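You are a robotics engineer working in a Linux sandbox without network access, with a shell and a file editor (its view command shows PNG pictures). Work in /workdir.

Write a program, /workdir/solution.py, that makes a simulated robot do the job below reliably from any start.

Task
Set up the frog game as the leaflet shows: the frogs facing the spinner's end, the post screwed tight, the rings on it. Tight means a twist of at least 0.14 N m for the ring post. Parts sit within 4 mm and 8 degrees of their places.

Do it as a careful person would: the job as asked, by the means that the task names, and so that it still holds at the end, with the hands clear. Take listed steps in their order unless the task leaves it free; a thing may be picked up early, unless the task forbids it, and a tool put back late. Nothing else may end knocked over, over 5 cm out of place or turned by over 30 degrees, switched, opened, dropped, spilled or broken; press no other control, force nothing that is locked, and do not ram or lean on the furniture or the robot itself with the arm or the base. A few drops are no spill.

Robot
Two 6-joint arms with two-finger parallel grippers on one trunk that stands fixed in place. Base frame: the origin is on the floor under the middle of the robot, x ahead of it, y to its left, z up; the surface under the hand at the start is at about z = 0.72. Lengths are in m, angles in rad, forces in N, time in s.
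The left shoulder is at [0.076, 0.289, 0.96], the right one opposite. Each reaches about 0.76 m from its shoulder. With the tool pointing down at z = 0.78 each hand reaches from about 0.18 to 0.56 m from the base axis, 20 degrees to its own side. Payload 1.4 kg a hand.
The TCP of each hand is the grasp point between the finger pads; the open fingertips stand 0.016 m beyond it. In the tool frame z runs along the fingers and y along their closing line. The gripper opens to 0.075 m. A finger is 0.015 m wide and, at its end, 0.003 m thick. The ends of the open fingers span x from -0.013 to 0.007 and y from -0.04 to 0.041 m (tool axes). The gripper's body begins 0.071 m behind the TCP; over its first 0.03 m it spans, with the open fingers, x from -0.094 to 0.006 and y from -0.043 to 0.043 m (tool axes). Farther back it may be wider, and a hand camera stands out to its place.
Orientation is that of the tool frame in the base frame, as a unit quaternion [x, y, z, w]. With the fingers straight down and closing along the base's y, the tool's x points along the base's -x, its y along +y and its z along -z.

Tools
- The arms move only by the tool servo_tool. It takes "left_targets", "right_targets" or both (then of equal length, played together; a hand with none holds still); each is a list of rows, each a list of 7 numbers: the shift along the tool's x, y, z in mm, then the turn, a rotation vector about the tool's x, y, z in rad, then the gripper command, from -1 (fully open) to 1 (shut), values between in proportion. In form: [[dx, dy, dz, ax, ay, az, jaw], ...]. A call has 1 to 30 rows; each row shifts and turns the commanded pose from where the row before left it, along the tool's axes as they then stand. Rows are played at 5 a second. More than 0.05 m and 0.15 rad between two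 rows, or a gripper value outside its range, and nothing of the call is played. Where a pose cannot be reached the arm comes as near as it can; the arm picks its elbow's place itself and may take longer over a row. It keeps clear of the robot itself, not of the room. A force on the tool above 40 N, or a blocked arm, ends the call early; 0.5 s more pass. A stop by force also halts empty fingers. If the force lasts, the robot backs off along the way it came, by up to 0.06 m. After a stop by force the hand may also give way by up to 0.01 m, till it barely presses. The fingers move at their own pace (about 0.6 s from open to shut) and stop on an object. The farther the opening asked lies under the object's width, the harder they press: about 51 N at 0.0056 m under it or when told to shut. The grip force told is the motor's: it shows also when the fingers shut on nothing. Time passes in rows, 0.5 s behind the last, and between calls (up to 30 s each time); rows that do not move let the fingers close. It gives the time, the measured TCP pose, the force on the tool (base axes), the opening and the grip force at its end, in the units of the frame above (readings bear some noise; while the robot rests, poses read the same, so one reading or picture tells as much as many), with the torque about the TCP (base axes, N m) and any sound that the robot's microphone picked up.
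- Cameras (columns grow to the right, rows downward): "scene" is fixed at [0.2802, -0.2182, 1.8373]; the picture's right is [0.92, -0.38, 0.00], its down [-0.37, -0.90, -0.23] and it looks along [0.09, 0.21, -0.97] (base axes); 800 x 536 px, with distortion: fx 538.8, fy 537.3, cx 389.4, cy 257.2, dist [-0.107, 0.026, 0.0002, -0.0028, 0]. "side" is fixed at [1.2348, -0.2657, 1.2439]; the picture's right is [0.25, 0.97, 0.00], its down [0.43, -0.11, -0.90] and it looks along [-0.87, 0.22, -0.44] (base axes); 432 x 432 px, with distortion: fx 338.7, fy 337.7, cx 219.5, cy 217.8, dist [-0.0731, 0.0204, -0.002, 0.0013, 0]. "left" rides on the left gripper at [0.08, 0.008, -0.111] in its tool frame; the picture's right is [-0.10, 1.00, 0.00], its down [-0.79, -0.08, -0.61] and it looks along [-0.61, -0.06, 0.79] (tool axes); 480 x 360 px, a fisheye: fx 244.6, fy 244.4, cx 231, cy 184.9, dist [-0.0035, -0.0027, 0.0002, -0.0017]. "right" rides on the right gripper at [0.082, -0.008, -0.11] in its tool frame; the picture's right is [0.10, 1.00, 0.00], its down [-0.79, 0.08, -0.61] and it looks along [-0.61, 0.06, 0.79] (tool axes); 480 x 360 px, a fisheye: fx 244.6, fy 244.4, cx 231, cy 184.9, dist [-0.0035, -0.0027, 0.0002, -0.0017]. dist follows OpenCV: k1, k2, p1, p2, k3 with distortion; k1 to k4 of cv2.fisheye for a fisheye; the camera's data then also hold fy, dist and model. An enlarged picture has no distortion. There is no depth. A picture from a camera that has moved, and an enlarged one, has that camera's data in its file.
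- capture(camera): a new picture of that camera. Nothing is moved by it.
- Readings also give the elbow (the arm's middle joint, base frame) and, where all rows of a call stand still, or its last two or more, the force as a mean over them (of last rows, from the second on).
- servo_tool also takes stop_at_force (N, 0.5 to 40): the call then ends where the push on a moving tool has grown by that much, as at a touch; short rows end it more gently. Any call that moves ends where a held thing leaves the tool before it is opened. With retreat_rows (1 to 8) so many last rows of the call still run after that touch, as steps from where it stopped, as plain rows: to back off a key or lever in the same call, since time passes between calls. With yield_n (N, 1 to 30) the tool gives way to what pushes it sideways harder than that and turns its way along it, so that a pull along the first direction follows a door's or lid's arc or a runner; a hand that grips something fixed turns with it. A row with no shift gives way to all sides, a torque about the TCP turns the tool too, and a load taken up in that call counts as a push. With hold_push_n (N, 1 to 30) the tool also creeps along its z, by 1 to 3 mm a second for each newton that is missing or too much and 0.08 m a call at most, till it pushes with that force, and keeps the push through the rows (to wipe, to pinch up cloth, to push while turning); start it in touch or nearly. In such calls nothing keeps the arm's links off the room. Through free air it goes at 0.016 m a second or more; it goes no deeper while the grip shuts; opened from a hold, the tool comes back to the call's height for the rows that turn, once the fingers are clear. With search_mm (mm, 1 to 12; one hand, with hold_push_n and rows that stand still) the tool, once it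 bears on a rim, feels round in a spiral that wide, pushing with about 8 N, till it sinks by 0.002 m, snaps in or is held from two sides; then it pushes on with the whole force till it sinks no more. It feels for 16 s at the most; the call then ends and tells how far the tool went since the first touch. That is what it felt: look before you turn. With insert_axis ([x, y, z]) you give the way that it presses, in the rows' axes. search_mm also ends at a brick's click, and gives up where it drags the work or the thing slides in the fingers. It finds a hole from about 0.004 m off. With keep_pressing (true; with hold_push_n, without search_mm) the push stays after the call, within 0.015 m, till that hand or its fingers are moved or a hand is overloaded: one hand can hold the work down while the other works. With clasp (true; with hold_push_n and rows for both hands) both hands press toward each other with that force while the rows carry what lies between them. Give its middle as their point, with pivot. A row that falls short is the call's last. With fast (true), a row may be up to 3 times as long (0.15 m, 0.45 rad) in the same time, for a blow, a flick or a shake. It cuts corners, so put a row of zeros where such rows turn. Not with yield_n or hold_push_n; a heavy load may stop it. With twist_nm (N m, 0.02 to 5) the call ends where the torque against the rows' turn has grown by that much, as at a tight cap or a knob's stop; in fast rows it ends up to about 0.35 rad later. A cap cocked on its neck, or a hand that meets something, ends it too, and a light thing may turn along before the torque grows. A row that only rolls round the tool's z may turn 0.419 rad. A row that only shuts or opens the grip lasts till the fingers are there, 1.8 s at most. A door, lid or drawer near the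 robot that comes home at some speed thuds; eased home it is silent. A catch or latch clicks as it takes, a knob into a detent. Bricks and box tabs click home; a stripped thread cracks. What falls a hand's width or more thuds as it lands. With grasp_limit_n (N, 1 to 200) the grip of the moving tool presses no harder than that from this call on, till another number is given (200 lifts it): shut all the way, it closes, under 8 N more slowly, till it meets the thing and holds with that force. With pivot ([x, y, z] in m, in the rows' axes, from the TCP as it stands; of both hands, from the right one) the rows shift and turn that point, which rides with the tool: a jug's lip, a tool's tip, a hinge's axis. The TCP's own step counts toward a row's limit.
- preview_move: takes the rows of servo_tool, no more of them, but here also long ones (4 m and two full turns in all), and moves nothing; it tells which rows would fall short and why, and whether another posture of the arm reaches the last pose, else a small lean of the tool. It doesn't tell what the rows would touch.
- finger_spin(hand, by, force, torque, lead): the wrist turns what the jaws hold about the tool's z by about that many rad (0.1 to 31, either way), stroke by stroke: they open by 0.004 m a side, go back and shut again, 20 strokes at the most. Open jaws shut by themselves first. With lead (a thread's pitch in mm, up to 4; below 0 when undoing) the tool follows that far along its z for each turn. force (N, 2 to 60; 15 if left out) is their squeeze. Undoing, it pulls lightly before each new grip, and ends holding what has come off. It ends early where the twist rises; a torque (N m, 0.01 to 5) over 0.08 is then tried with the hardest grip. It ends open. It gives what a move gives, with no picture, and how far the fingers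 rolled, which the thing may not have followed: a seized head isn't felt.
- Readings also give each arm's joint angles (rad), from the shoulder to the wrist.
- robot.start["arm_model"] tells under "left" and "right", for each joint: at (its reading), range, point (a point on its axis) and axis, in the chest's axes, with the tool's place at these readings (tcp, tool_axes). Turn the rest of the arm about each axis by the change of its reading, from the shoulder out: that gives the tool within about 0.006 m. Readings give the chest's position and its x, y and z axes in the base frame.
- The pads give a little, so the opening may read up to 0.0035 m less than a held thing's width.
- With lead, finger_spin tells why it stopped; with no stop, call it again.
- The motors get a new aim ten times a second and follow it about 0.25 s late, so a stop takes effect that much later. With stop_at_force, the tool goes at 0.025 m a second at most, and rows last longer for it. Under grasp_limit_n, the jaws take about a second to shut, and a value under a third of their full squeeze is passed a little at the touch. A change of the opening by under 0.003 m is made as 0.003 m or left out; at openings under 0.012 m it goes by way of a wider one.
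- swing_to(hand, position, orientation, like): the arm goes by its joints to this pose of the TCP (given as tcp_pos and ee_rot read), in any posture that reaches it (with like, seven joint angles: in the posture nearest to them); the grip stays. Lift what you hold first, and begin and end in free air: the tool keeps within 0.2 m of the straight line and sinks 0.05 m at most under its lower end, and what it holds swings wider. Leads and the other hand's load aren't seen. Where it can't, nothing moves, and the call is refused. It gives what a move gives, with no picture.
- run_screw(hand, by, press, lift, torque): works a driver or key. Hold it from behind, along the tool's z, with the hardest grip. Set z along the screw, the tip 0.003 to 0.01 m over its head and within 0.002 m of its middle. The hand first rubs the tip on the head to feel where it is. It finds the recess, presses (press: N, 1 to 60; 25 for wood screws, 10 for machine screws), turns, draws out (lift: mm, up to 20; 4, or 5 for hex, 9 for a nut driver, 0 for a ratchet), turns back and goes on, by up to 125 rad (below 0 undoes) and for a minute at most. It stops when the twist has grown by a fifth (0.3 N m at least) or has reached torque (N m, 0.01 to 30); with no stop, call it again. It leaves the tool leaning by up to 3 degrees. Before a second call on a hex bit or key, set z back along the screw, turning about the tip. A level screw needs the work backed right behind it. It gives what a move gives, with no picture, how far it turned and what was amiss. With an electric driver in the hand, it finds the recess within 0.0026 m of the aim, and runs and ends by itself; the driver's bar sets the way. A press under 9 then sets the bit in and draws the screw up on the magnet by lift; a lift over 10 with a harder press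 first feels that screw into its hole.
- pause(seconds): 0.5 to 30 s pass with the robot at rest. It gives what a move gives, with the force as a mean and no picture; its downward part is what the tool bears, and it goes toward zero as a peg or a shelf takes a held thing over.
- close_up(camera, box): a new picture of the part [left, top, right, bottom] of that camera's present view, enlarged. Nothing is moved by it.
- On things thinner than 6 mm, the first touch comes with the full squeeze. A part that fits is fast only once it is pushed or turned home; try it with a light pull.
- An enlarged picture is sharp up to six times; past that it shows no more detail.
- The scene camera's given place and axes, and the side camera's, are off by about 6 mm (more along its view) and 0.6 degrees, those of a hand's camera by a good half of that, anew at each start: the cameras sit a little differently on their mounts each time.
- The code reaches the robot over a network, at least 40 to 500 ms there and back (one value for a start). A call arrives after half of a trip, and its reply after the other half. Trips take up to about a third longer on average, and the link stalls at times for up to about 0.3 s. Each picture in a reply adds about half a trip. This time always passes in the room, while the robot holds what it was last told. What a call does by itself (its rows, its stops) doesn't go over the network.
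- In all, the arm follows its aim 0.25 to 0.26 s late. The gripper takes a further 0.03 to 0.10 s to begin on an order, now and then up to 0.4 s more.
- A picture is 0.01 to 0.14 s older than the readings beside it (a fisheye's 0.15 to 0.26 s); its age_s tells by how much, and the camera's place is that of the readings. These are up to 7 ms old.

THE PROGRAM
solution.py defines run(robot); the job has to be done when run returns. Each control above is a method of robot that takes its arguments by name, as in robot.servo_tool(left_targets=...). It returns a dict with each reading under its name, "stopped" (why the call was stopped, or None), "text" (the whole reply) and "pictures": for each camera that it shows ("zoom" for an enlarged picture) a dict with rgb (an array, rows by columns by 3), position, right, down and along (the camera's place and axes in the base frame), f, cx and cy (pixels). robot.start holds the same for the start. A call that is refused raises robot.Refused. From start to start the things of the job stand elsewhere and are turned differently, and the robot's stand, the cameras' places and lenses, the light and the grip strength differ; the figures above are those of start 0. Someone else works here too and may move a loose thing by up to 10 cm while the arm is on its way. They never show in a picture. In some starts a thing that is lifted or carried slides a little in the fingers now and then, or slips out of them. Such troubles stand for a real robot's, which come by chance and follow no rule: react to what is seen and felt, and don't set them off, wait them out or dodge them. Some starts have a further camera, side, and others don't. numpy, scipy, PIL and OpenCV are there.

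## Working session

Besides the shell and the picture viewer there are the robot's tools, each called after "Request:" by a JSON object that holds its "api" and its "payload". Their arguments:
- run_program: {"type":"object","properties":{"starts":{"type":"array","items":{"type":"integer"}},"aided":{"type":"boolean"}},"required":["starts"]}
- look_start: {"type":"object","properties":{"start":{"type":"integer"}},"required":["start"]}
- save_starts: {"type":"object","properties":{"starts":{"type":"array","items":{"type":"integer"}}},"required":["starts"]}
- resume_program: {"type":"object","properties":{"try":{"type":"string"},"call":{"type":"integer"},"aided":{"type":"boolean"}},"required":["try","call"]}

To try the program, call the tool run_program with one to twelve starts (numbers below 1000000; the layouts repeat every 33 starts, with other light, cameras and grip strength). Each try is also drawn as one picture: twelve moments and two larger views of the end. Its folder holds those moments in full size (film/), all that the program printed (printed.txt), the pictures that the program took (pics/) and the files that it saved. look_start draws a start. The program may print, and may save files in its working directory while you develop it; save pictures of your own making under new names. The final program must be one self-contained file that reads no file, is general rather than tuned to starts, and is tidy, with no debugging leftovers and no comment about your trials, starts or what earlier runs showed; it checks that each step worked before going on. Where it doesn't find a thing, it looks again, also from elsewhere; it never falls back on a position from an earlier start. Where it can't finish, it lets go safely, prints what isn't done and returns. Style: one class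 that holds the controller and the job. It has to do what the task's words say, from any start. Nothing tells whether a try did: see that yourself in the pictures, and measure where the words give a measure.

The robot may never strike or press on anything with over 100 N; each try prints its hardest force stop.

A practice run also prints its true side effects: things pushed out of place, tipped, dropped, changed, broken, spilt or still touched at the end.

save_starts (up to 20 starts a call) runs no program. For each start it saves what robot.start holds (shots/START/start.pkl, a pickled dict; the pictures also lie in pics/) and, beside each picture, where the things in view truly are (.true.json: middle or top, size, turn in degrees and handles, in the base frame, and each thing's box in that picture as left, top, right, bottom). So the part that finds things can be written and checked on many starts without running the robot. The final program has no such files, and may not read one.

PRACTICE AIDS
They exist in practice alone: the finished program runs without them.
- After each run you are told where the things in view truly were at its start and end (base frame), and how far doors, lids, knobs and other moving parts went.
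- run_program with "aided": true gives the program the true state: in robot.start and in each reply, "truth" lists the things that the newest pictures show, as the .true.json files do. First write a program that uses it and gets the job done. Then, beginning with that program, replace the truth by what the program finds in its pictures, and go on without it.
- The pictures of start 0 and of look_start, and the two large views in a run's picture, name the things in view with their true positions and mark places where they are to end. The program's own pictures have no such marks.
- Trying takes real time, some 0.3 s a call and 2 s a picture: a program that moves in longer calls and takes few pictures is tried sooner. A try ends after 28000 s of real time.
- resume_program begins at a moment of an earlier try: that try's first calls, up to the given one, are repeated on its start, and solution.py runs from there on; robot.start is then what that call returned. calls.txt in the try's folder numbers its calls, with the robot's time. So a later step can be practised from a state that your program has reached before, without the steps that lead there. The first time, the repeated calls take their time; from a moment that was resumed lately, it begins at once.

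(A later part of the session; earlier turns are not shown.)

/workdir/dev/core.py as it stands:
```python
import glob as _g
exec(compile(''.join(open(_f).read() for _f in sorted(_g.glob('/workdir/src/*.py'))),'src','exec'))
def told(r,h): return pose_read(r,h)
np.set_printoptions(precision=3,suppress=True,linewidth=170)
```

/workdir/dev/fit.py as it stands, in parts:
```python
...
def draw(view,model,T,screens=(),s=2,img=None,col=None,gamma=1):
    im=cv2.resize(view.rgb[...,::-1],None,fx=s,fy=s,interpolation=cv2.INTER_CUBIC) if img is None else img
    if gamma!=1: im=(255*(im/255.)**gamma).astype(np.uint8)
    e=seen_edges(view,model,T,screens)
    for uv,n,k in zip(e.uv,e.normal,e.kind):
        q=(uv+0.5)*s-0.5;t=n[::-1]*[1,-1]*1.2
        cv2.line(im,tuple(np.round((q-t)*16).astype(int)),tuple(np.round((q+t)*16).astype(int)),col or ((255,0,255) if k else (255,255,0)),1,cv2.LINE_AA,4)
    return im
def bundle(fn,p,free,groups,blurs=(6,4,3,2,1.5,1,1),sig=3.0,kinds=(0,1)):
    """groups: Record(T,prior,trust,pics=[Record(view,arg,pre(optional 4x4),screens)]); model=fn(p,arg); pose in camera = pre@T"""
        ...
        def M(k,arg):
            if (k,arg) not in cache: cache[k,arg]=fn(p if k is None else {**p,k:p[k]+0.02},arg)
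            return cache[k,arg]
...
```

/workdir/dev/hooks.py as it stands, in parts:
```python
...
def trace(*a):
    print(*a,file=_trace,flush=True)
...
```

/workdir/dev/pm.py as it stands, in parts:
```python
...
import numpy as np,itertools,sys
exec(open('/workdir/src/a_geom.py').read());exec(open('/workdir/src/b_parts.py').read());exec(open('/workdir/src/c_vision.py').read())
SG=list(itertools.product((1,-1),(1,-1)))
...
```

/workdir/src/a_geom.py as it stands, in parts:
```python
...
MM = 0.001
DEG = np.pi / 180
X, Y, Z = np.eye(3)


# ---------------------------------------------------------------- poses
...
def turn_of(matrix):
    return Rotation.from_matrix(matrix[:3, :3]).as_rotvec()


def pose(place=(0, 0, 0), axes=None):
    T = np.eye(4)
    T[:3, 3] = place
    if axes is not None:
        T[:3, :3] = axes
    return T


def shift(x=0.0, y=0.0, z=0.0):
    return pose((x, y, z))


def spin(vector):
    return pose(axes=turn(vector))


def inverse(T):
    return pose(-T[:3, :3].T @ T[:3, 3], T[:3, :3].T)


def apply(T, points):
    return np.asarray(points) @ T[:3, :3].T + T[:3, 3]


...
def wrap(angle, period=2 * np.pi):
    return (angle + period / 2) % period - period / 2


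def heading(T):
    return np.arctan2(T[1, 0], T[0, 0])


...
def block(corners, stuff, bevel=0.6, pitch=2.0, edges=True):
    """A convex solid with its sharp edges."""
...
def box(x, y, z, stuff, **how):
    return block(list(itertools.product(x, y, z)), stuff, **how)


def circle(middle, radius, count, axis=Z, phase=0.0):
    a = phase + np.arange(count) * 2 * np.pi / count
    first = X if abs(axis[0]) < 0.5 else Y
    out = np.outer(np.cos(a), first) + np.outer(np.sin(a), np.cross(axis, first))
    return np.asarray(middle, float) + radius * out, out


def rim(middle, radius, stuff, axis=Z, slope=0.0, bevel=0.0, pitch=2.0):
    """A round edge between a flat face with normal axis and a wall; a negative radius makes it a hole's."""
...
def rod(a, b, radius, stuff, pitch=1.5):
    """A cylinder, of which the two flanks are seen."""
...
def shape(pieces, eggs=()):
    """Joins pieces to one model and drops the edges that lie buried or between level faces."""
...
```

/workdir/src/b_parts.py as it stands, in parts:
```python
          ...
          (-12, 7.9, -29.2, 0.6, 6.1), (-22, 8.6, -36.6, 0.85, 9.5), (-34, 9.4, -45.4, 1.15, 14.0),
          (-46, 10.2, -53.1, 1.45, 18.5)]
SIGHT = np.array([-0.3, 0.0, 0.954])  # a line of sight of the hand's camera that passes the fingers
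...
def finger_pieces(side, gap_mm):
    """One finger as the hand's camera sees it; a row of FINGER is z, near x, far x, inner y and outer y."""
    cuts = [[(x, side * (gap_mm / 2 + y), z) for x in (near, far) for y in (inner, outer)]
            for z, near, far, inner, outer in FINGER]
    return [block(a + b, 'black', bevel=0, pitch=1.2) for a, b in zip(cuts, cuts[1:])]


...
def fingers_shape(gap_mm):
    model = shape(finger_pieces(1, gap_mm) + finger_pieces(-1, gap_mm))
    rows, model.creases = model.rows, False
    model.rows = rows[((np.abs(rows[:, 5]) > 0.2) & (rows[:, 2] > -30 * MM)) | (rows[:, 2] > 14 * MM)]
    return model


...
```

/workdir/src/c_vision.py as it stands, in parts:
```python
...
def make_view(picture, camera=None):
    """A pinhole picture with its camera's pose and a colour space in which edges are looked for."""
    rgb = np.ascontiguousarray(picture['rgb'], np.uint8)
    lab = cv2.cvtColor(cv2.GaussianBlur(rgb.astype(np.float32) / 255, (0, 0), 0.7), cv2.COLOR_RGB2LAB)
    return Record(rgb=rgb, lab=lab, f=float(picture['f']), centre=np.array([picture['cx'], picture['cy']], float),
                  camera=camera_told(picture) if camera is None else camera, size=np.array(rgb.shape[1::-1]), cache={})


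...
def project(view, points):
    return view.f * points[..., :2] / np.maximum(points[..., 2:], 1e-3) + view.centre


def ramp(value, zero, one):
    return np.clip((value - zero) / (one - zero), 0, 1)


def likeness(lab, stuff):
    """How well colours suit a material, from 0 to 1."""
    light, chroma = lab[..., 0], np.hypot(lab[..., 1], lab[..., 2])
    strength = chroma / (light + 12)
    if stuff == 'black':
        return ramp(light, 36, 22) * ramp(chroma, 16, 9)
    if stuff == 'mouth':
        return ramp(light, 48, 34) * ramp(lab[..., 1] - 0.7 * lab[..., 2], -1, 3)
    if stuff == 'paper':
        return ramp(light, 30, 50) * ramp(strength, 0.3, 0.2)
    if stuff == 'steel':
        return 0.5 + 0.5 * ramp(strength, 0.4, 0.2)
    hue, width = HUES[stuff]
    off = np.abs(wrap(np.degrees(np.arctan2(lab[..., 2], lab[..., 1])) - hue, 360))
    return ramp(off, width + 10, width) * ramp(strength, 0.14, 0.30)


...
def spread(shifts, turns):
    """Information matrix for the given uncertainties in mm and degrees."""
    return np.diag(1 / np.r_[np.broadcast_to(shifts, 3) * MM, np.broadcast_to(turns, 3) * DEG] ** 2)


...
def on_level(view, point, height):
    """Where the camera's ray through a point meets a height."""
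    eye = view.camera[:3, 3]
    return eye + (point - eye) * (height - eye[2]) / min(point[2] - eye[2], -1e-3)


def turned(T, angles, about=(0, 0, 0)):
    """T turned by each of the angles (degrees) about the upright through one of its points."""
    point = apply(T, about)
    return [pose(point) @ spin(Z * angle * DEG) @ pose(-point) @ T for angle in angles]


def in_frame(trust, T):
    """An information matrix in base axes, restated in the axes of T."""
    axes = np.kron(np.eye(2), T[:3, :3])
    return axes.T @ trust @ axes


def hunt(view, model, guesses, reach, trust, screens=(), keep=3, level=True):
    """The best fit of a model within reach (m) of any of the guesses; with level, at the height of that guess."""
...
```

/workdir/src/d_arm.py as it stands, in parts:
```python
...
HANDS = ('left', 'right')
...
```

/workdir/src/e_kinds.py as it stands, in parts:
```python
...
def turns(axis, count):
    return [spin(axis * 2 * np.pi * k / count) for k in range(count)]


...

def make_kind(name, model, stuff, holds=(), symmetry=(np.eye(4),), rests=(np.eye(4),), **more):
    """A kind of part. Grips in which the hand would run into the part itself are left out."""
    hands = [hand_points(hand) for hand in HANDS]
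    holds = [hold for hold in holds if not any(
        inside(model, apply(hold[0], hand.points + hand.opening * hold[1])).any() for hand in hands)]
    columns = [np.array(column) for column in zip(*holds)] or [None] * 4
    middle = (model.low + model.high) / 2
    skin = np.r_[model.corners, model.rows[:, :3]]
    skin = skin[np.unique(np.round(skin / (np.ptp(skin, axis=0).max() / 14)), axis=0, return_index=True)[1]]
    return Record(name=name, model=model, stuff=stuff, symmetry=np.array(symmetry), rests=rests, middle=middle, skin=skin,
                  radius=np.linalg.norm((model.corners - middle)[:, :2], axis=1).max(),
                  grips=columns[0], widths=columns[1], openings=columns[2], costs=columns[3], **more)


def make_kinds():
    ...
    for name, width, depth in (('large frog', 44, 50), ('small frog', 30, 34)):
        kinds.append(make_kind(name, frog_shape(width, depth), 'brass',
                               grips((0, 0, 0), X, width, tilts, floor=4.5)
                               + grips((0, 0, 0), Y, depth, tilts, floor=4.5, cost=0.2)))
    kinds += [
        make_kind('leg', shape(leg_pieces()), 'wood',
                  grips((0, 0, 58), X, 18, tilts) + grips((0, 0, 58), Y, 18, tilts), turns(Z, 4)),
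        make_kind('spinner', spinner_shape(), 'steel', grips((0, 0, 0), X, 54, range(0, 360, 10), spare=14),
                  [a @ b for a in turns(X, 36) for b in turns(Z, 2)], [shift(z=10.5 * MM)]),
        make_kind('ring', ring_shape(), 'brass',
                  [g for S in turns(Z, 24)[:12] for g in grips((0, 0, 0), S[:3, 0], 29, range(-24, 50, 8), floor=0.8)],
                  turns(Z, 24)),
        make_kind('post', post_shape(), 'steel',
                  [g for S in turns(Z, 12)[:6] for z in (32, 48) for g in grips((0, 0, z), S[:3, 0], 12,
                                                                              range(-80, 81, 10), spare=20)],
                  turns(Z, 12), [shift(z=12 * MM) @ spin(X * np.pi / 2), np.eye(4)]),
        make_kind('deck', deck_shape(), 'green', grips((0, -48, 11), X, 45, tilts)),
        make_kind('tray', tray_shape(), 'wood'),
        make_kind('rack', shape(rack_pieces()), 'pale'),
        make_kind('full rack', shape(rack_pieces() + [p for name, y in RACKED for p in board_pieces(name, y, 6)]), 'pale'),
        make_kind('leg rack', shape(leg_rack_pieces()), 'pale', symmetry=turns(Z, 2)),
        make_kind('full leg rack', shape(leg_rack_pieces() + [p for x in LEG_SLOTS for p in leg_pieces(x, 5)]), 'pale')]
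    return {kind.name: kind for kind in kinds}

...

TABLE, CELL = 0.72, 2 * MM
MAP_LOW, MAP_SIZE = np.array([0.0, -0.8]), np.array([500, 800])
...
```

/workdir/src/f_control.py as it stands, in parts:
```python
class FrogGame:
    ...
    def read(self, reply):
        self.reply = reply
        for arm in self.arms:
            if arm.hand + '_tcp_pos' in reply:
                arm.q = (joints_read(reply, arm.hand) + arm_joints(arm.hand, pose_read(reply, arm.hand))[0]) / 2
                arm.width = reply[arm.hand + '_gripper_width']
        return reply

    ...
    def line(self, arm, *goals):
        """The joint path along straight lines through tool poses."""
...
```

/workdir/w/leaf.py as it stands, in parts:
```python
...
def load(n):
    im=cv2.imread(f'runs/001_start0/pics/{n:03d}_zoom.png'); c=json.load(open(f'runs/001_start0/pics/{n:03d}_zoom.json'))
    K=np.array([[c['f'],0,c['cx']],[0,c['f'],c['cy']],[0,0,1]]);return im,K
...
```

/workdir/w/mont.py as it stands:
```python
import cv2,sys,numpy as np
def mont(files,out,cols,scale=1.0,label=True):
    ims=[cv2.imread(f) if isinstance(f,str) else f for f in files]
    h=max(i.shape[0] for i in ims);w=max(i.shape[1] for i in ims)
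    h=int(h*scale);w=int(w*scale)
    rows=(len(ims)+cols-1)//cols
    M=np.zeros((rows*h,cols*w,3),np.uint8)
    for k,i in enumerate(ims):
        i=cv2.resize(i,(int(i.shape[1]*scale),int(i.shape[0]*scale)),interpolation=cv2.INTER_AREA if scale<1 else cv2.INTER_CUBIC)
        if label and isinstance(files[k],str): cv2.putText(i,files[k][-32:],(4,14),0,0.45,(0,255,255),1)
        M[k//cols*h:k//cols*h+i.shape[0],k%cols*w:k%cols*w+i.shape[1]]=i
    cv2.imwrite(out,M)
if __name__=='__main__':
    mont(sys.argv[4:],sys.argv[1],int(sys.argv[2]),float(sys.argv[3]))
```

View /workdir/w/o.png

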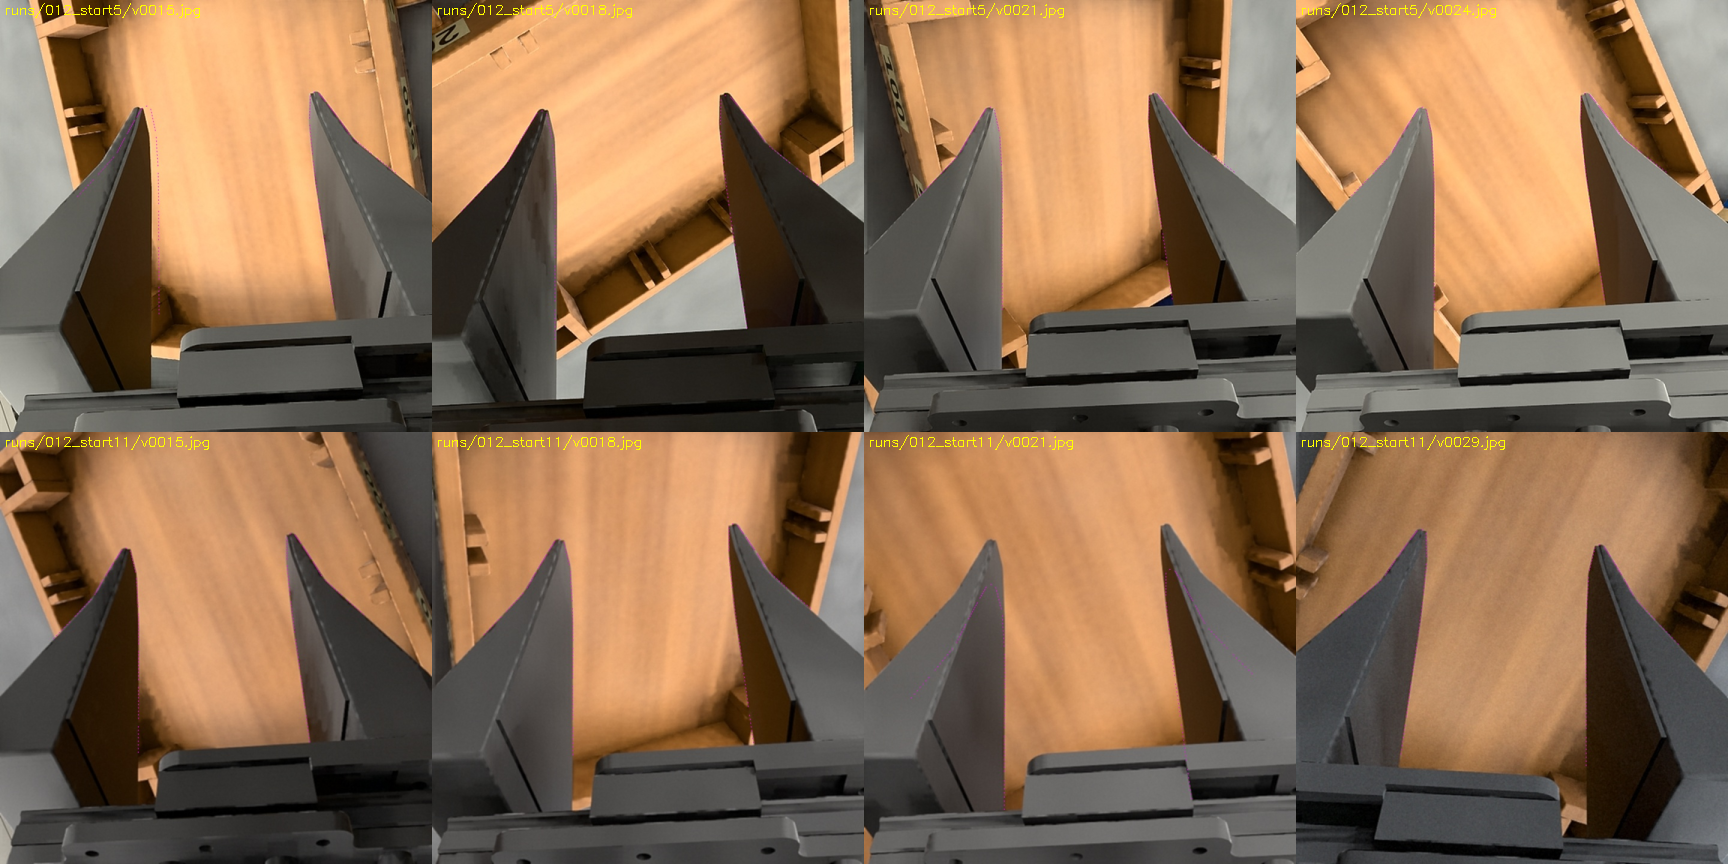

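```bash
cd /workdir; python3 - <<'E'
p='/workdir/src/c_vision.py'
s=open(p).read()
s=s.replace("        return ramp(light, 36, 22) * ramp(chroma, 16, 9)\n","        return np.maximum(ramp(light, 48, 34), ramp(chroma, 24, 14))\n")
open(p,'w').write(s)
p='/workdir/src/b_parts.py'
s=open(p).read()
s=s.replace("(-46, 10.2, -53.1, 1.45, 18.5)]","(-46, 10.2, -53.1, 1.45, 18.5), (-62, 11.2, -63.0, 1.85, 24.0)]")
s=s.replace("shape(finger_pieces(1, gap_mm) + finger_pieces(-1, gap_mm))","shape(finger_pieces(1, gap_mm) + finger_pieces(-1, gap_mm)\n                  + [box((-94, 10), (-70, 70), (-110, -63), 'black', edges=False)])")
open(p,'w').write(s)
E
cat >> dev/fit.py <<'E'
def load_view(f):
    d=pickle.load(open(f,'rb')) if isinstance(f,str) else f
    v=make_view(dict(rgb=d['rgb'],f=d['f'],cx=d['centre'][0],cy=d['centre'][1]),d['camera']);v.d=d;return v
E
cat > w/fm.py <<'E'
import sys,re;sys.path[:0]=['dev','w']
from fit import *
ims=[]
for run in('runs/012_start5','runs/012_start11'):
  for l in open(run+'/trace.txt'):
    if ' mount ' not in l:continue
    v=load_view(f'{run}/v{int(l[1:].split()[0]):04d}.pkl')
    h=min(HANDS,key=lambda h:np.linalg.norm(v.d['arms'][h][0][:3,3]-v.camera[:3,3]));tool,w=v.d['arms'][h]
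    model=fingers_shape(round(w/MM*2)/2)
    fits=[hunt(v,model,[pose(v.camera[:3,2]*d*MM)@tool],6*MM,spread(3,.4),level=False) for d in(-6,-3,0,3,6)]
    f=max(fits,key=lambda f:f.support);M=inverse(f.T)@v.camera
    print(h,w,[round(f.support,2) for f in fits],M[:3,3]/MM,turn_of(M)/DEG)
    ims.append(draw(v,model,f.T,s=1))
    if len(ims)==1:
        im=ims[0]
        for x in(-94,10):
            uv=project(v,apply(inverse(v.camera)@f.T,np.array([[x,-20,-63],[x,20,-63]])*MM)).astype(int);cv2.line(im,tuple(uv[0]),tuple(uv[1]),(0,255,0))
cv2.imwrite('w/o.png',ims[0])
E
python3 w/fm.py
```

```text
left 0.052 [0.98, 0.98, 0.98, 0.97, 0.97] [  77.879    4.193 -107.643] [-28.848 -31.399  91.763]
left 0.052 [0.98, 0.98, 0.98, 0.98, 0.98] [  77.997    3.782 -107.676] [-28.985 -31.284  91.72 ]
left 0.052 [0.95, 0.95, 0.95, 0.95, 0.95] [  77.902    3.289 -107.665] [-29.062 -31.129  91.581]
left 0.052 [1.0, 1.0, 1.0, 1.0, 1.0] [  77.694    3.15  -107.843] [-29.019 -31.002  91.6  ]
left 0.052 [1.0, 1.0, 1.0, 1.0, 1.0] [  77.76     3.678 -107.758] [-28.911 -31.185  91.679]
left 0.052 [1.0, 1.0, 1.0, 1.0, 1.0] [  77.64     3.646 -107.891] [-28.859 -31.099  91.71 ]
left 0.052 [0.98, 0.98, 0.98, 0.98, 0.98] [  77.761    3.512 -107.868] [-28.92  -31.102  91.64 ]
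left 0.052 [0.95, 0.95, 0.95, 0.95, 0.95] [  77.818    3.66  -107.865] [-28.916 -31.168  91.689]
left 0.0518 [0.94, 0.94, 0.94, 0.94, 0.94] [  84.351    8.274 -114.869] [-28.716 -30.971  91.885]
left 0.0518 [0.96, 0.96, 0.96, 0.96, 0.96] [  84.458    7.254 -115.256] [-28.975 -30.661  91.767]
left 0.0518 [1.0, 1.0, 1.0, 1.0, 1.0] [  84.467    7.825 -115.003] [-28.869 -30.859  91.849]
right 0.0518 [1.0, 1.0, 1.0, 1.0, 1.0] [  78.898   -5.101 -105.702] [-30.217 -28.316  81.093]
right 0.0518 [0.91, 0.91, 0.91, 0.91, 0.91] [  79.206   -4.824 -105.496] [-30.266 -28.547  81.119]
right 0.0518 [0.96, 0.96, 0.96, 0.96, 0.96] [  78.734   -5.086 -105.631] [-30.171 -28.263  81.133]
```

View /workdir/w/o.png

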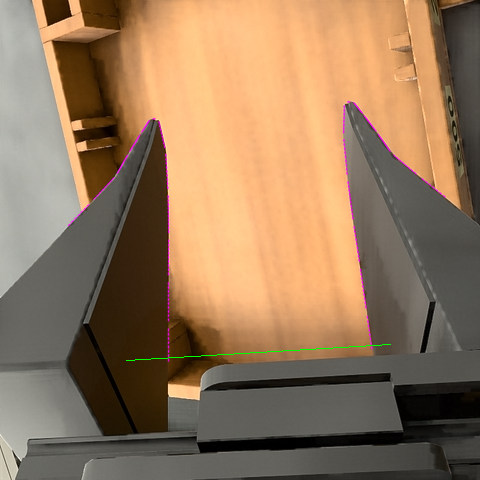

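```bash
cd /workdir; cat > w/tl.py <<'E'
import sys;sys.path[:0]=['dev','w']
from fit import *
ims=[]
for s in range(12):
    V,_=pickle.load(open(f'runs/{"012" if s else "011"}_start{s}/scene.pkl','rb'))
    ims.append(V[s%2]['rgb'][...,::-1].copy());print(s,[round((v['camera'][2,3]-.72)/v['f']*1000,2) for v in V],end=' ')
mont(ims,'w/o.png',4,0.5)
E
python3 w/tl.py
```

```text
0 [np.float64(0.46), np.float64(0.51), np.float64(0.5), np.float64(0.44)] 1 [np.float64(0.51), np.float64(0.53), np.float64(0.52), np.float64(0.5)] 2 [np.float64(0.35), np.float64(0.36), np.float64(0.36), np.float64(0.35)] 3 [np.float64(0.4), np.float64(0.41), np.float64(0.41), np.float64(0.4)] 4 [np.float64(0.46), np.float64(0.46), np.float64(0.44), np.float64(0.44)] 5 [np.float64(0.36), np.float64(0.36), np.float64(0.36), np.float64(0.36)] 6 [np.float64(0.41), np.float64(0.42), np.float64(0.42), np.float64(0.41)] 7 [np.float64(0.46), np.float64(0.45), np.float64(0.42), np.float64(0.42)] 8 [np.float64(0.43), np.float64(0.43), np.float64(0.41), np.float64(0.41)] 9 [np.float64(0.43), np.float64(0.42), np.float64(0.46), np.float64(0.48)] 10 [np.float64(0.42), np.float64(0.41), np.float64(0.38), np.float64(0.39)] 11 [np.float64(0.47), np.float64(0.48), np.float64(0.51), np.float64(0.51)] 
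```

View /workdir/w/o.png

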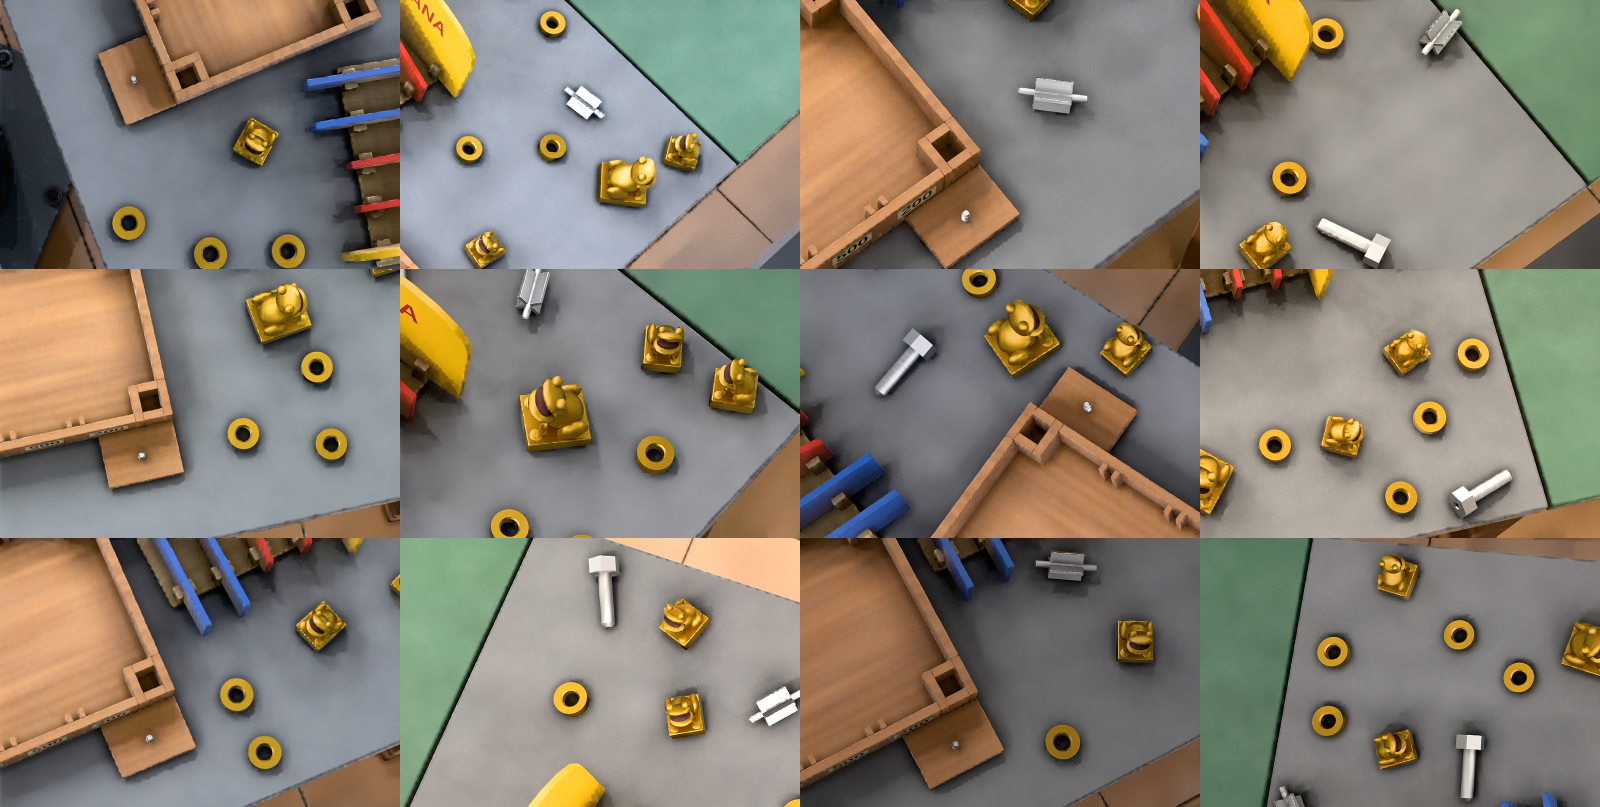

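```bash
cd /workdir; cat >> src/c_vision.py <<'E'

def seeds(view, stuff, radius, screens):
    """Rays (base axes) to the likeliest spots, outside the screens, for a thing of this material and size."""
    pixel = (view.camera[2, 3] - TABLE) / view.f / max(-view.camera[2, 2], 0.5)
    if stuff == 'steel':
        slopes = [cv2.Sobel(view.lab[..., 0], cv2.CV_32F, k, 1 - k) / 8 for k in (0, 1)]
        grey = cv2.erode(likeness(view.lab, stuff).astype(np.float32) * 2 - 1, np.ones((9, 9), np.uint8))
        worth = grey * ramp(np.hypot(*slopes), 0.8, 2.5) * 2
    else:
        worth = likeness(view.lab, stuff).astype(np.float32)
    for model, T in screens:
        corners = apply(inverse(view.camera) @ T, model.corners)
        if corners[:, 2].min() > 0.02:
            hull = cv2.convexHull(np.clip(project(view, corners), -9e3, 9e3).astype(np.int32))
            cv2.fillConvexPoly(worth, hull, 0)
            cv2.polylines(worth, [hull], True, 0, int(6 * MM / pixel) + 1)
    worth = cv2.GaussianBlur(cv2.resize(worth, None, fx=0.25, fy=0.25, interpolation=cv2.INTER_AREA),
                             (0, 0), radius / pixel / 8)
    size = int(radius / pixel / 4) * 2 + 1
    v, u = np.nonzero((worth == cv2.dilate(worth, np.ones((size, size), np.uint8))) & (worth > 0.12))
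    order = np.argsort(-worth[v, u])
    return np.c_[(np.c_[u, v][order] * 4 + 1.5 - view.centre) / view.f, np.ones(len(u))] @ view.camera[:3, :3].T

E
python3 - <<'E'
p='/workdir/src/e_kinds.py'
s=open(p).read()
s=s.replace('''def make_kind(name, model, stuff, holds=(), symmetry=(np.eye(4),), rests=(np.eye(4),), **more):''','''def make_kind(name, model, stuff, holds=(), symmetry=(np.eye(4),), rests=((0, 0, 0),), **more):''')
s=s.replace('''    skin = np.r_[model.corners''','''    rests = [spin(np.array(degrees) * DEG) for degrees in rests]
    rests = [shift(z=-apply(R, model.corners)[:, 2].min()) @ R for R in rests]
    skin = np.r_[model.corners''')
s=s.replace("for b in turns(Z, 2)], [shift(z=10.5 * MM)]),","for b in turns(Z, 2)]),")
s=s.replace("[shift(z=12 * MM) @ spin(X * np.pi / 2), np.eye(4)]","[(97.8, 0, 0), (0, 0, 0)]")
s=s.replace("TABLE, CELL = 0.72, 2 * MM","CELL = 2 * MM")
open(p,'w').write(s)
p='/workdir/src/a_geom.py'
s=open(p).read()
s=s.replace("X, Y, Z = np.eye(3)\n","X, Y, Z = np.eye(3)\nTABLE = 0.72\n")
open(p,'w').write(s)
E
cat > w/small.py <<'E'
import sys,time;sys.path[:0]=['dev','w']
from fit import *
K=make_kinds();ims=[]
PER={'ring':[0],'spinner':np.arange(0,180,12),'post':np.arange(0,360,12),'small frog':np.arange(0,360,15),'large frog':np.arange(0,360,15)}
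for s in map(int,sys.argv[1:]):
    V,things=pickle.load(open(f'runs/{"012" if s else "011"}_start{s}/scene.pkl','rb'))
    truth=json.load(open(f'shots/{s}/pics/000_scene.true.json'))['things']
    screens=[(K[n].model,T) for n,T in things];t0=time.time();out=[]
    for d in V:
        v=load_view(d);im=None;eye=v.camera[:3,3]
        for stuff,names in(('brass',('ring','small frog','large frog')),('steel',('post','spinner'))):
            for ray in seeds(v,stuff,.015 if stuff=='brass' else .022,screens)[:8 if stuff=='brass' else 4]:
                res=[]
                for n in names:
                    k=K[n];R=k.rests[0];m=apply(R,k.middle);p=on_level(v,eye+ray,TABLE+m[2])
                    f=hunt(v,k.model,turned(pose(p-m)@R,PER[n],k.middle),.016,spread((10,10,4),(1.5,1.5,10)),screens);res.append((f.support,n,f))
                res.sort(key=lambda r:-r[0]);sup,n,f=res[0]
                c=apply(f.T,K[n].middle);tr=[t for t in truth if n.split()[0] in t['name'] and np.linalg.norm(c[:2]-t['centre'][:2])<.025]
                if sup>.42:out.append(f"{n[:5]} {sup:.2f}/{res[1][0]:.2f} sh{f.share:.1f}"+(f" y{wrap(heading(f.T)/DEG-tr[0]['yaw'],180 if n=='spinner' else 360):.0f}" if tr and n!='ring' else ''))
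                if sup>.55 and f.share>.5:screens.append((K[n].model,f.T));im=draw(v,K[n].model,f.T,img=im,s=1)
        ims.append(im if im is not None else v.rgb[...,::-1].copy())
    print(s,round(time.time()-t0,1),' | '.join(out))
mont(ims,'w/o.png',4,0.5)
E
python3 w/small.py 0 1 2 3 4 5 6 7 8 9 10 11
```

```text
0 34.1 small 0.76/0.47 sh1.0 y0 | ring 0.81/0.29 sh0.9 | ring 0.86/0.33 sh0.9 | ring 0.88/0.22 sh1.0 | post 0.45/0.39 sh0.6 | post 0.56/0.42 sh0.2 | small 0.76/0.38 sh1.0 y0 | large 0.54/0.38 sh0.3 | ring 0.92/0.61 sh0.2 | small 0.43/0.13 sh0.2 | spinn 0.67/0.35 sh1.0 y0 | post 0.56/0.34 sh1.0 | post 0.66/0.56 sh0.7 | large 0.82/0.46 sh1.0 y-0 | ring 0.83/0.23 sh1.0 | small 0.48/0.19 sh0.3 | post 0.53/0.34 sh0.4 | post 0.42/0.36 sh0.7 | post 0.69/0.44 sh0.3
1 34.3 large 0.83/0.49 sh0.6 y-1 | ring 0.84/0.40 sh0.8 | ring 0.80/0.31 sh0.9 | small 0.76/0.42 sh1.0 y0 | post 0.42/0.39 sh0.5 | small 0.85/0.47 sh1.0 y-0 | ring 0.84/0.22 sh1.0 | spinn 0.73/0.34 sh1.0 y-0 | post 0.52/0.35 sh0.2 | post 0.58/0.51 sh0.2 | ring 0.95/0.61 sh0.3 | post 0.47/0.37 sh1.0 | post 0.65/0.34 sh0.1 | small 0.74/0.29 sh0.1 | post 0.82/0.48 sh0.3 | post 0.50/0.33 sh0.5 | post 0.42/0.32 sh1.0
2 32.1 small 0.92/0.61 sh0.3 | small 0.90/0.89 sh0.0 | spinn 0.53/0.36 sh1.0 y-0 | large 0.53/0.48 sh0.5 y91 | large 0.87/0.49 sh0.4 y1 | ring 0.92/0.22 sh1.0 | ring 0.91/0.22 sh1.0 | ring 0.89/0.22 sh1.0 | ring 0.91/0.21 sh1.0 | post 0.67/0.54 sh0.3 | small 0.81/0.38 sh1.0 y-1 | spinn 0.59/0.11 sh0.1 | post 0.66/0.33 sh0.2
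3 39.7 small 0.79/0.32 sh1.0 y1 | ring 0.86/0.25 sh1.0 | small 0.77/0.47 sh1.0 y-0 | ring 0.82/0.22 sh1.0 | post 0.53/0.26 sh0.8 | ring 0.95/0.25 sh0.9 | spinn 0.70/0.39 sh1.0 y0 | post 0.42/0.33 sh0.8 | small 0.49/0.46 sh1.0 | post 0.53/0.46 sh0.3 | post 0.55/0.37 sh0.3 | post 0.67/0.47 sh0.2
4 34.7 large 0.78/0.46 sh1.0 y0 | ring 0.73/0.23 sh1.0 | ring 0.72/0.18 sh1.0 | ring 0.81/0.20 sh1.0 | small 0.83/0.71 sh0.1 y-91 | post 0.50/0.32 sh0.2 | small 0.77/0.42 sh1.0 y-1 | ring 0.79/0.21 sh1.0 | spinn 0.67/0.33 sh1.0 y1 | post 0.46/0.34 sh1.0 | post 0.88/0.23 sh0.1 | small 0.80/0.43 sh1.0 y-0
5 28.2 ring 0.88/0.22 sh0.9 | ring 0.87/0.20 sh1.0 | ring 0.88/0.22 sh1.0 | post 0.42/0.25 sh0.3 | large 0.86/0.47 sh1.0 y-0 | small 0.75/0.38 sh1.0 y-0 | small 0.72/0.43 sh1.0 y-1 | ring 0.89/0.23 sh1.0 | spinn 0.69/0.31 sh0.8 y0 | post 0.43/0.33 sh0.4 | post 0.45/0.37 sh0.5
6 28.0 large 0.82/0.43 sh1.0 y-0 | small 0.87/0.41 sh1.0 y1 | ring 0.83/0.32 sh0.8 | post 0.49/0.29 sh1.0 | post 0.66/0.42 sh0.2 | ring 0.90/0.21 sh1.0 | ring 0.88/0.22 sh1.0 | ring 0.87/0.39 sh0.8 | large 0.63/0.55 sh0.1 | spinn 0.67/0.41 sh1.0 y-0 | post 0.53/0.42 sh1.0 | post 0.53/0.27 sh0.2 | post 0.50/0.17 sh0.2 | small 0.85/0.36 sh1.0 y0
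7 41.1 large 0.85/0.46 sh1.0 y0 | small 0.78/0.50 sh0.8 y0 | ring 0.71/0.23 sh1.0 | large 0.43/0.37 sh0.2 | small 0.76/0.37 sh1.0 y1 | ring 0.77/0.23 sh1.0 | ring 0.83/0.24 sh1.0 | ring 0.83/0.22 sh1.0 | post 0.44/0.38 sh1.0 | spinn 0.61/0.31 sh1.0 y-1 | post 0.43/0.34 sh0.3 | post 0.54/0.44 sh0.2
8 28.2 small 0.77/0.37 sh1.0 y0 | ring 0.76/0.20 sh1.0 | ring 0.76/0.22 sh1.0 | small 0.85/0.44 sh0.1 | large 0.85/0.45 sh1.0 y0 | small 0.76/0.38 sh1.0 y-0 | spinn 0.61/0.30 sh1.0 y0 | ring 0.85/0.21 sh1.0 | post 0.54/0.35 sh1.0 | post 0.62/0.37 sh0.2 | small 0.89/0.23 sh0.1 | post 0.50/0.45 sh0.6
9 33.1 ring 0.81/0.26 sh1.0 | small 0.74/0.72 sh0.5 y179 | small 0.79/0.48 sh1.0 y1 | ring 0.79/0.20 sh1.0 | large 0.45/0.20 sh0.3 | spinn 0.64/0.37 sh1.0 y0 | large 0.47/0.38 sh0.4 | ring 0.86/0.21 sh1.0 | post 0.43/0.28 sh1.0 | ring 0.88/0.25 sh1.0 | ring 0.44/0.21 sh0.1 | post 0.53/0.36 sh0.3 | post 0.49/0.23 sh0.3 | large 0.78/0.41 sh1.0 y0 | post 0.69/0.42 sh0.1 | post 0.53/0.25 sh0.3
10 31.4 small 0.76/0.42 sh1.0 y-0 | ring 0.82/0.23 sh1.0 | large 0.89/0.79 sh0.1 | spinn 0.65/0.30 sh1.0 y0 | large 0.76/0.44 sh1.0 y-1 | small 0.91/0.39 sh1.0 y0 | ring 0.80/0.31 sh0.7 | small 0.91/0.52 sh0.1 | ring 0.82/0.19 sh1.0 | small 0.62/0.33 sh0.2 | post 0.58/0.36 sh0.5 | post 0.54/0.39 sh0.3
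11 35.0 large 0.64/0.42 sh1.0 y-1 | ring 0.84/0.27 sh1.0 | ring 0.75/0.21 sh1.0 | post 0.50/0.31 sh1.0 | post 0.58/0.47 sh0.3 | spinn 0.50/0.30 sh0.5 | post 0.56/0.34 sh0.2 | small 0.76/0.45 sh1.0 y-1 | small 0.82/0.47 sh1.0 y-1 | ring 0.85/0.24 sh1.0 | ring 0.80/0.23 sh1.0 | post 0.52/0.33 sh1.0 | spinn 0.90/0.46 sh0.3 y-1 | ring 0.89/0.69 sh0.2 | post 0.94/0.32 sh0.3 | spinn 0.72/0.37 sh1.0 y-1 | spinn 0.55/0.42 sh0.3 | post 0.59/0.30 sh0.2
```

```bash
cd /workdir; cat > w/post.py <<'E'
import sys,time;sys.path[:0]=['dev','w']
from fit import *
K=make_kinds();ims=[];G=[]
k=K['post']
for s,i,uv in((3,1,(300,490)),(6,0,(210,180)),(7,1,(560,450)),(9,1,(410,100)),(11,1,(540,440))):
    V,things=pickle.load(open(f'runs/012_start{s}/scene.pkl','rb'));v=load_view(V[i]);eye=v.camera[:3,3]
    ray=v.camera[:3,:3]@[*(np.array(uv)-v.centre)/v.f,1];R=k.rests[0];m=apply(R,k.middle);p=on_level(v,eye+ray,TABLE+m[2])
    f=hunt(v,k.model,turned(pose(p-m)@R,np.arange(0,360,8),k.middle),.02,spread((10,10,4),(1.5,1.5,10)))
    im=draw(v,k.model,f.T,s=2.5);raw=cv2.resize(v.rgb[...,::-1],None,fx=2.5,fy=2.5,interpolation=cv2.INTER_CUBIC)
    c=(project(v,apply(inverse(v.camera)@f.T,k.middle))*2.5).astype(int)
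    crop=lambda a:cv2.getRectSubPix(a,(440,440),tuple(c.astype(float)))
    ims+=[crop(raw),crop(im)];print(f.support)
mont(ims[0::2]+ims[1::2],'w/o.png',5,0.8)
E
python3 w/post.py
```

```text
0.682019389573612
0.4649837297939542
0.42880361191564514
0.5445430156975216
0.7018389012673658
```

View /workdir/w/o.png

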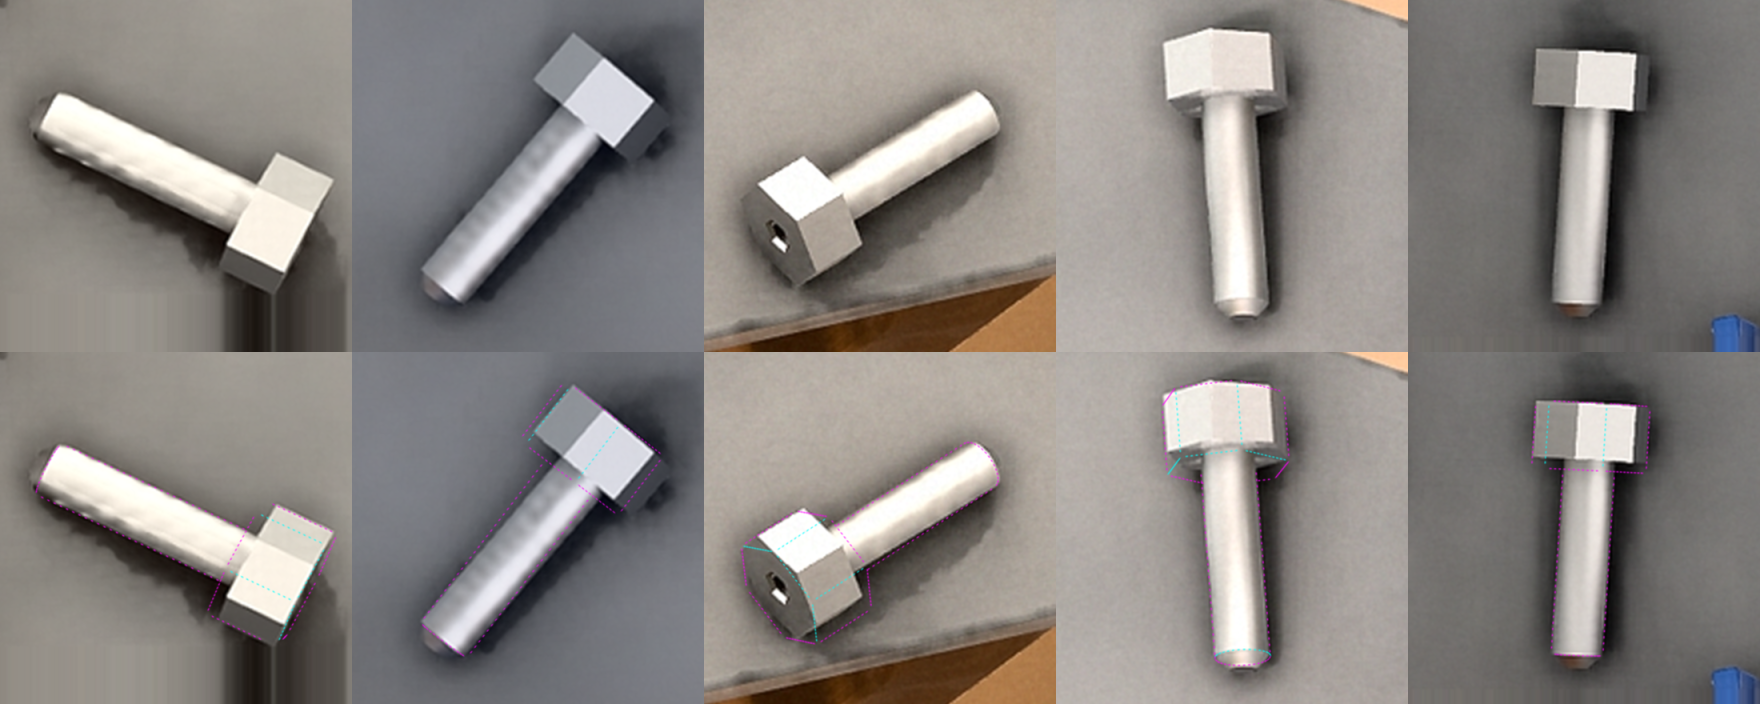

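```bash
cd /workdir; cat > w/post2.py <<'E'
import sys,time;sys.path[:0]=['dev','w']
from fit import *
def fn(p,arg=None):
    foot=circle((0,0,0),p['R'],6)[0];L=p['L']
    return shape([block(np.r_[foot,foot+p['h']*Z],'steel',bevel=0,pitch=1.2),rod(p['h']*Z,L*Z,p['r'],'steel'),rim(L*Z,p['r'],'steel',pitch=1.2),rim((L+p['c'])*Z,p['r2'],'steel',slope=1,pitch=1.2)])
p=dict(R=13.9,h=14,r=6,L=60,c=3,r2=3);m=fn(p);mid=np.array([0,0,.03]);G=[];ims=[]
for s,i,uv in((3,1,(300,490)),(6,0,(210,180)),(7,1,(560,450)),(9,1,(410,100)),(11,1,(540,440))):
    V,things=pickle.load(open(f'runs/012_start{s}/scene.pkl','rb'));v=load_view(V[i]);eye=v.camera[:3,3]
    ray=v.camera[:3,:3]@[*(np.array(uv)-v.centre)/v.f,1];fits=[]
    for roll in(0,10,20,30,40,50):
        R=spin(X*98*DEG)@spin(Z*roll*DEG);R=shift(z=-apply(R,m.corners)[:,2].min())@R;c=apply(R,mid);q=on_level(v,eye+ray,TABLE+c[2])
        fits.append(hunt(v,m,turned(pose(q-c)@R,np.arange(0,360,8),mid),.02,spread((10,10,2),(8,8,10))))
    f=max(fits,key=lambda f:f.support);print([round(f.support,2) for f in fits])
    C=inverse(v.camera);v.camera=np.eye(4);G.append(Record(T=C@f.T,prior=C@f.T,trust=in_frame(spread((10,10,1.5),(10,10,10)),f.T),pics=[Record(view=v,arg=None)],C=C))
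p=bundle(fn,p,['R','h','r','L','c'],G,blurs=(2,1.5,1,1))
for g in G:
    T=inverse(g.C)@g.T;v=g.pics[0].view;print('tilt',np.arcsin(T[2,2])/DEG,'roll',wrap(np.arctan2(T[2,1],T[2,0])/DEG,60))
    im=draw(v,fn(p),g.T,s=2.5);c=project(v,apply(g.T,mid))*2.5;ims.append(cv2.getRectSubPix(im,(440,440),tuple(c.astype(float))))
mont(ims,'w/o.png',5,0.8)
E
python3 w/post2.py
```

```text
[0.83, 0.83, 0.83, 0.82, 0.82, 0.82]
[0.45, 0.75, 0.72, 0.71, 0.81, 0.71]
[0.67, 0.65, 0.65, 0.66, 0.66, 0.65]
[0.65, 0.63, 0.64, 0.63, 0.63, 0.63]
[0.87, 0.87, 0.85, 0.85, 0.85, 0.85]
[0.92, 0.93, 0.84, 0.76, 0.97]
R=13.64(0.04), h=13.35(0.06), r=5.68(0.03), L=59.80(0.10), c=2.76(0.12)
tilt -6.928100903177984 roll 0.15221930835249964
tilt -6.149109665266264 roll -0.2651645931804403
tilt -8.157021337759186 roll -0.4425305413575984
tilt -9.013475989272596 roll 0.6430448576461458
tilt -7.038336487106266 roll 0.4427416207646502
```

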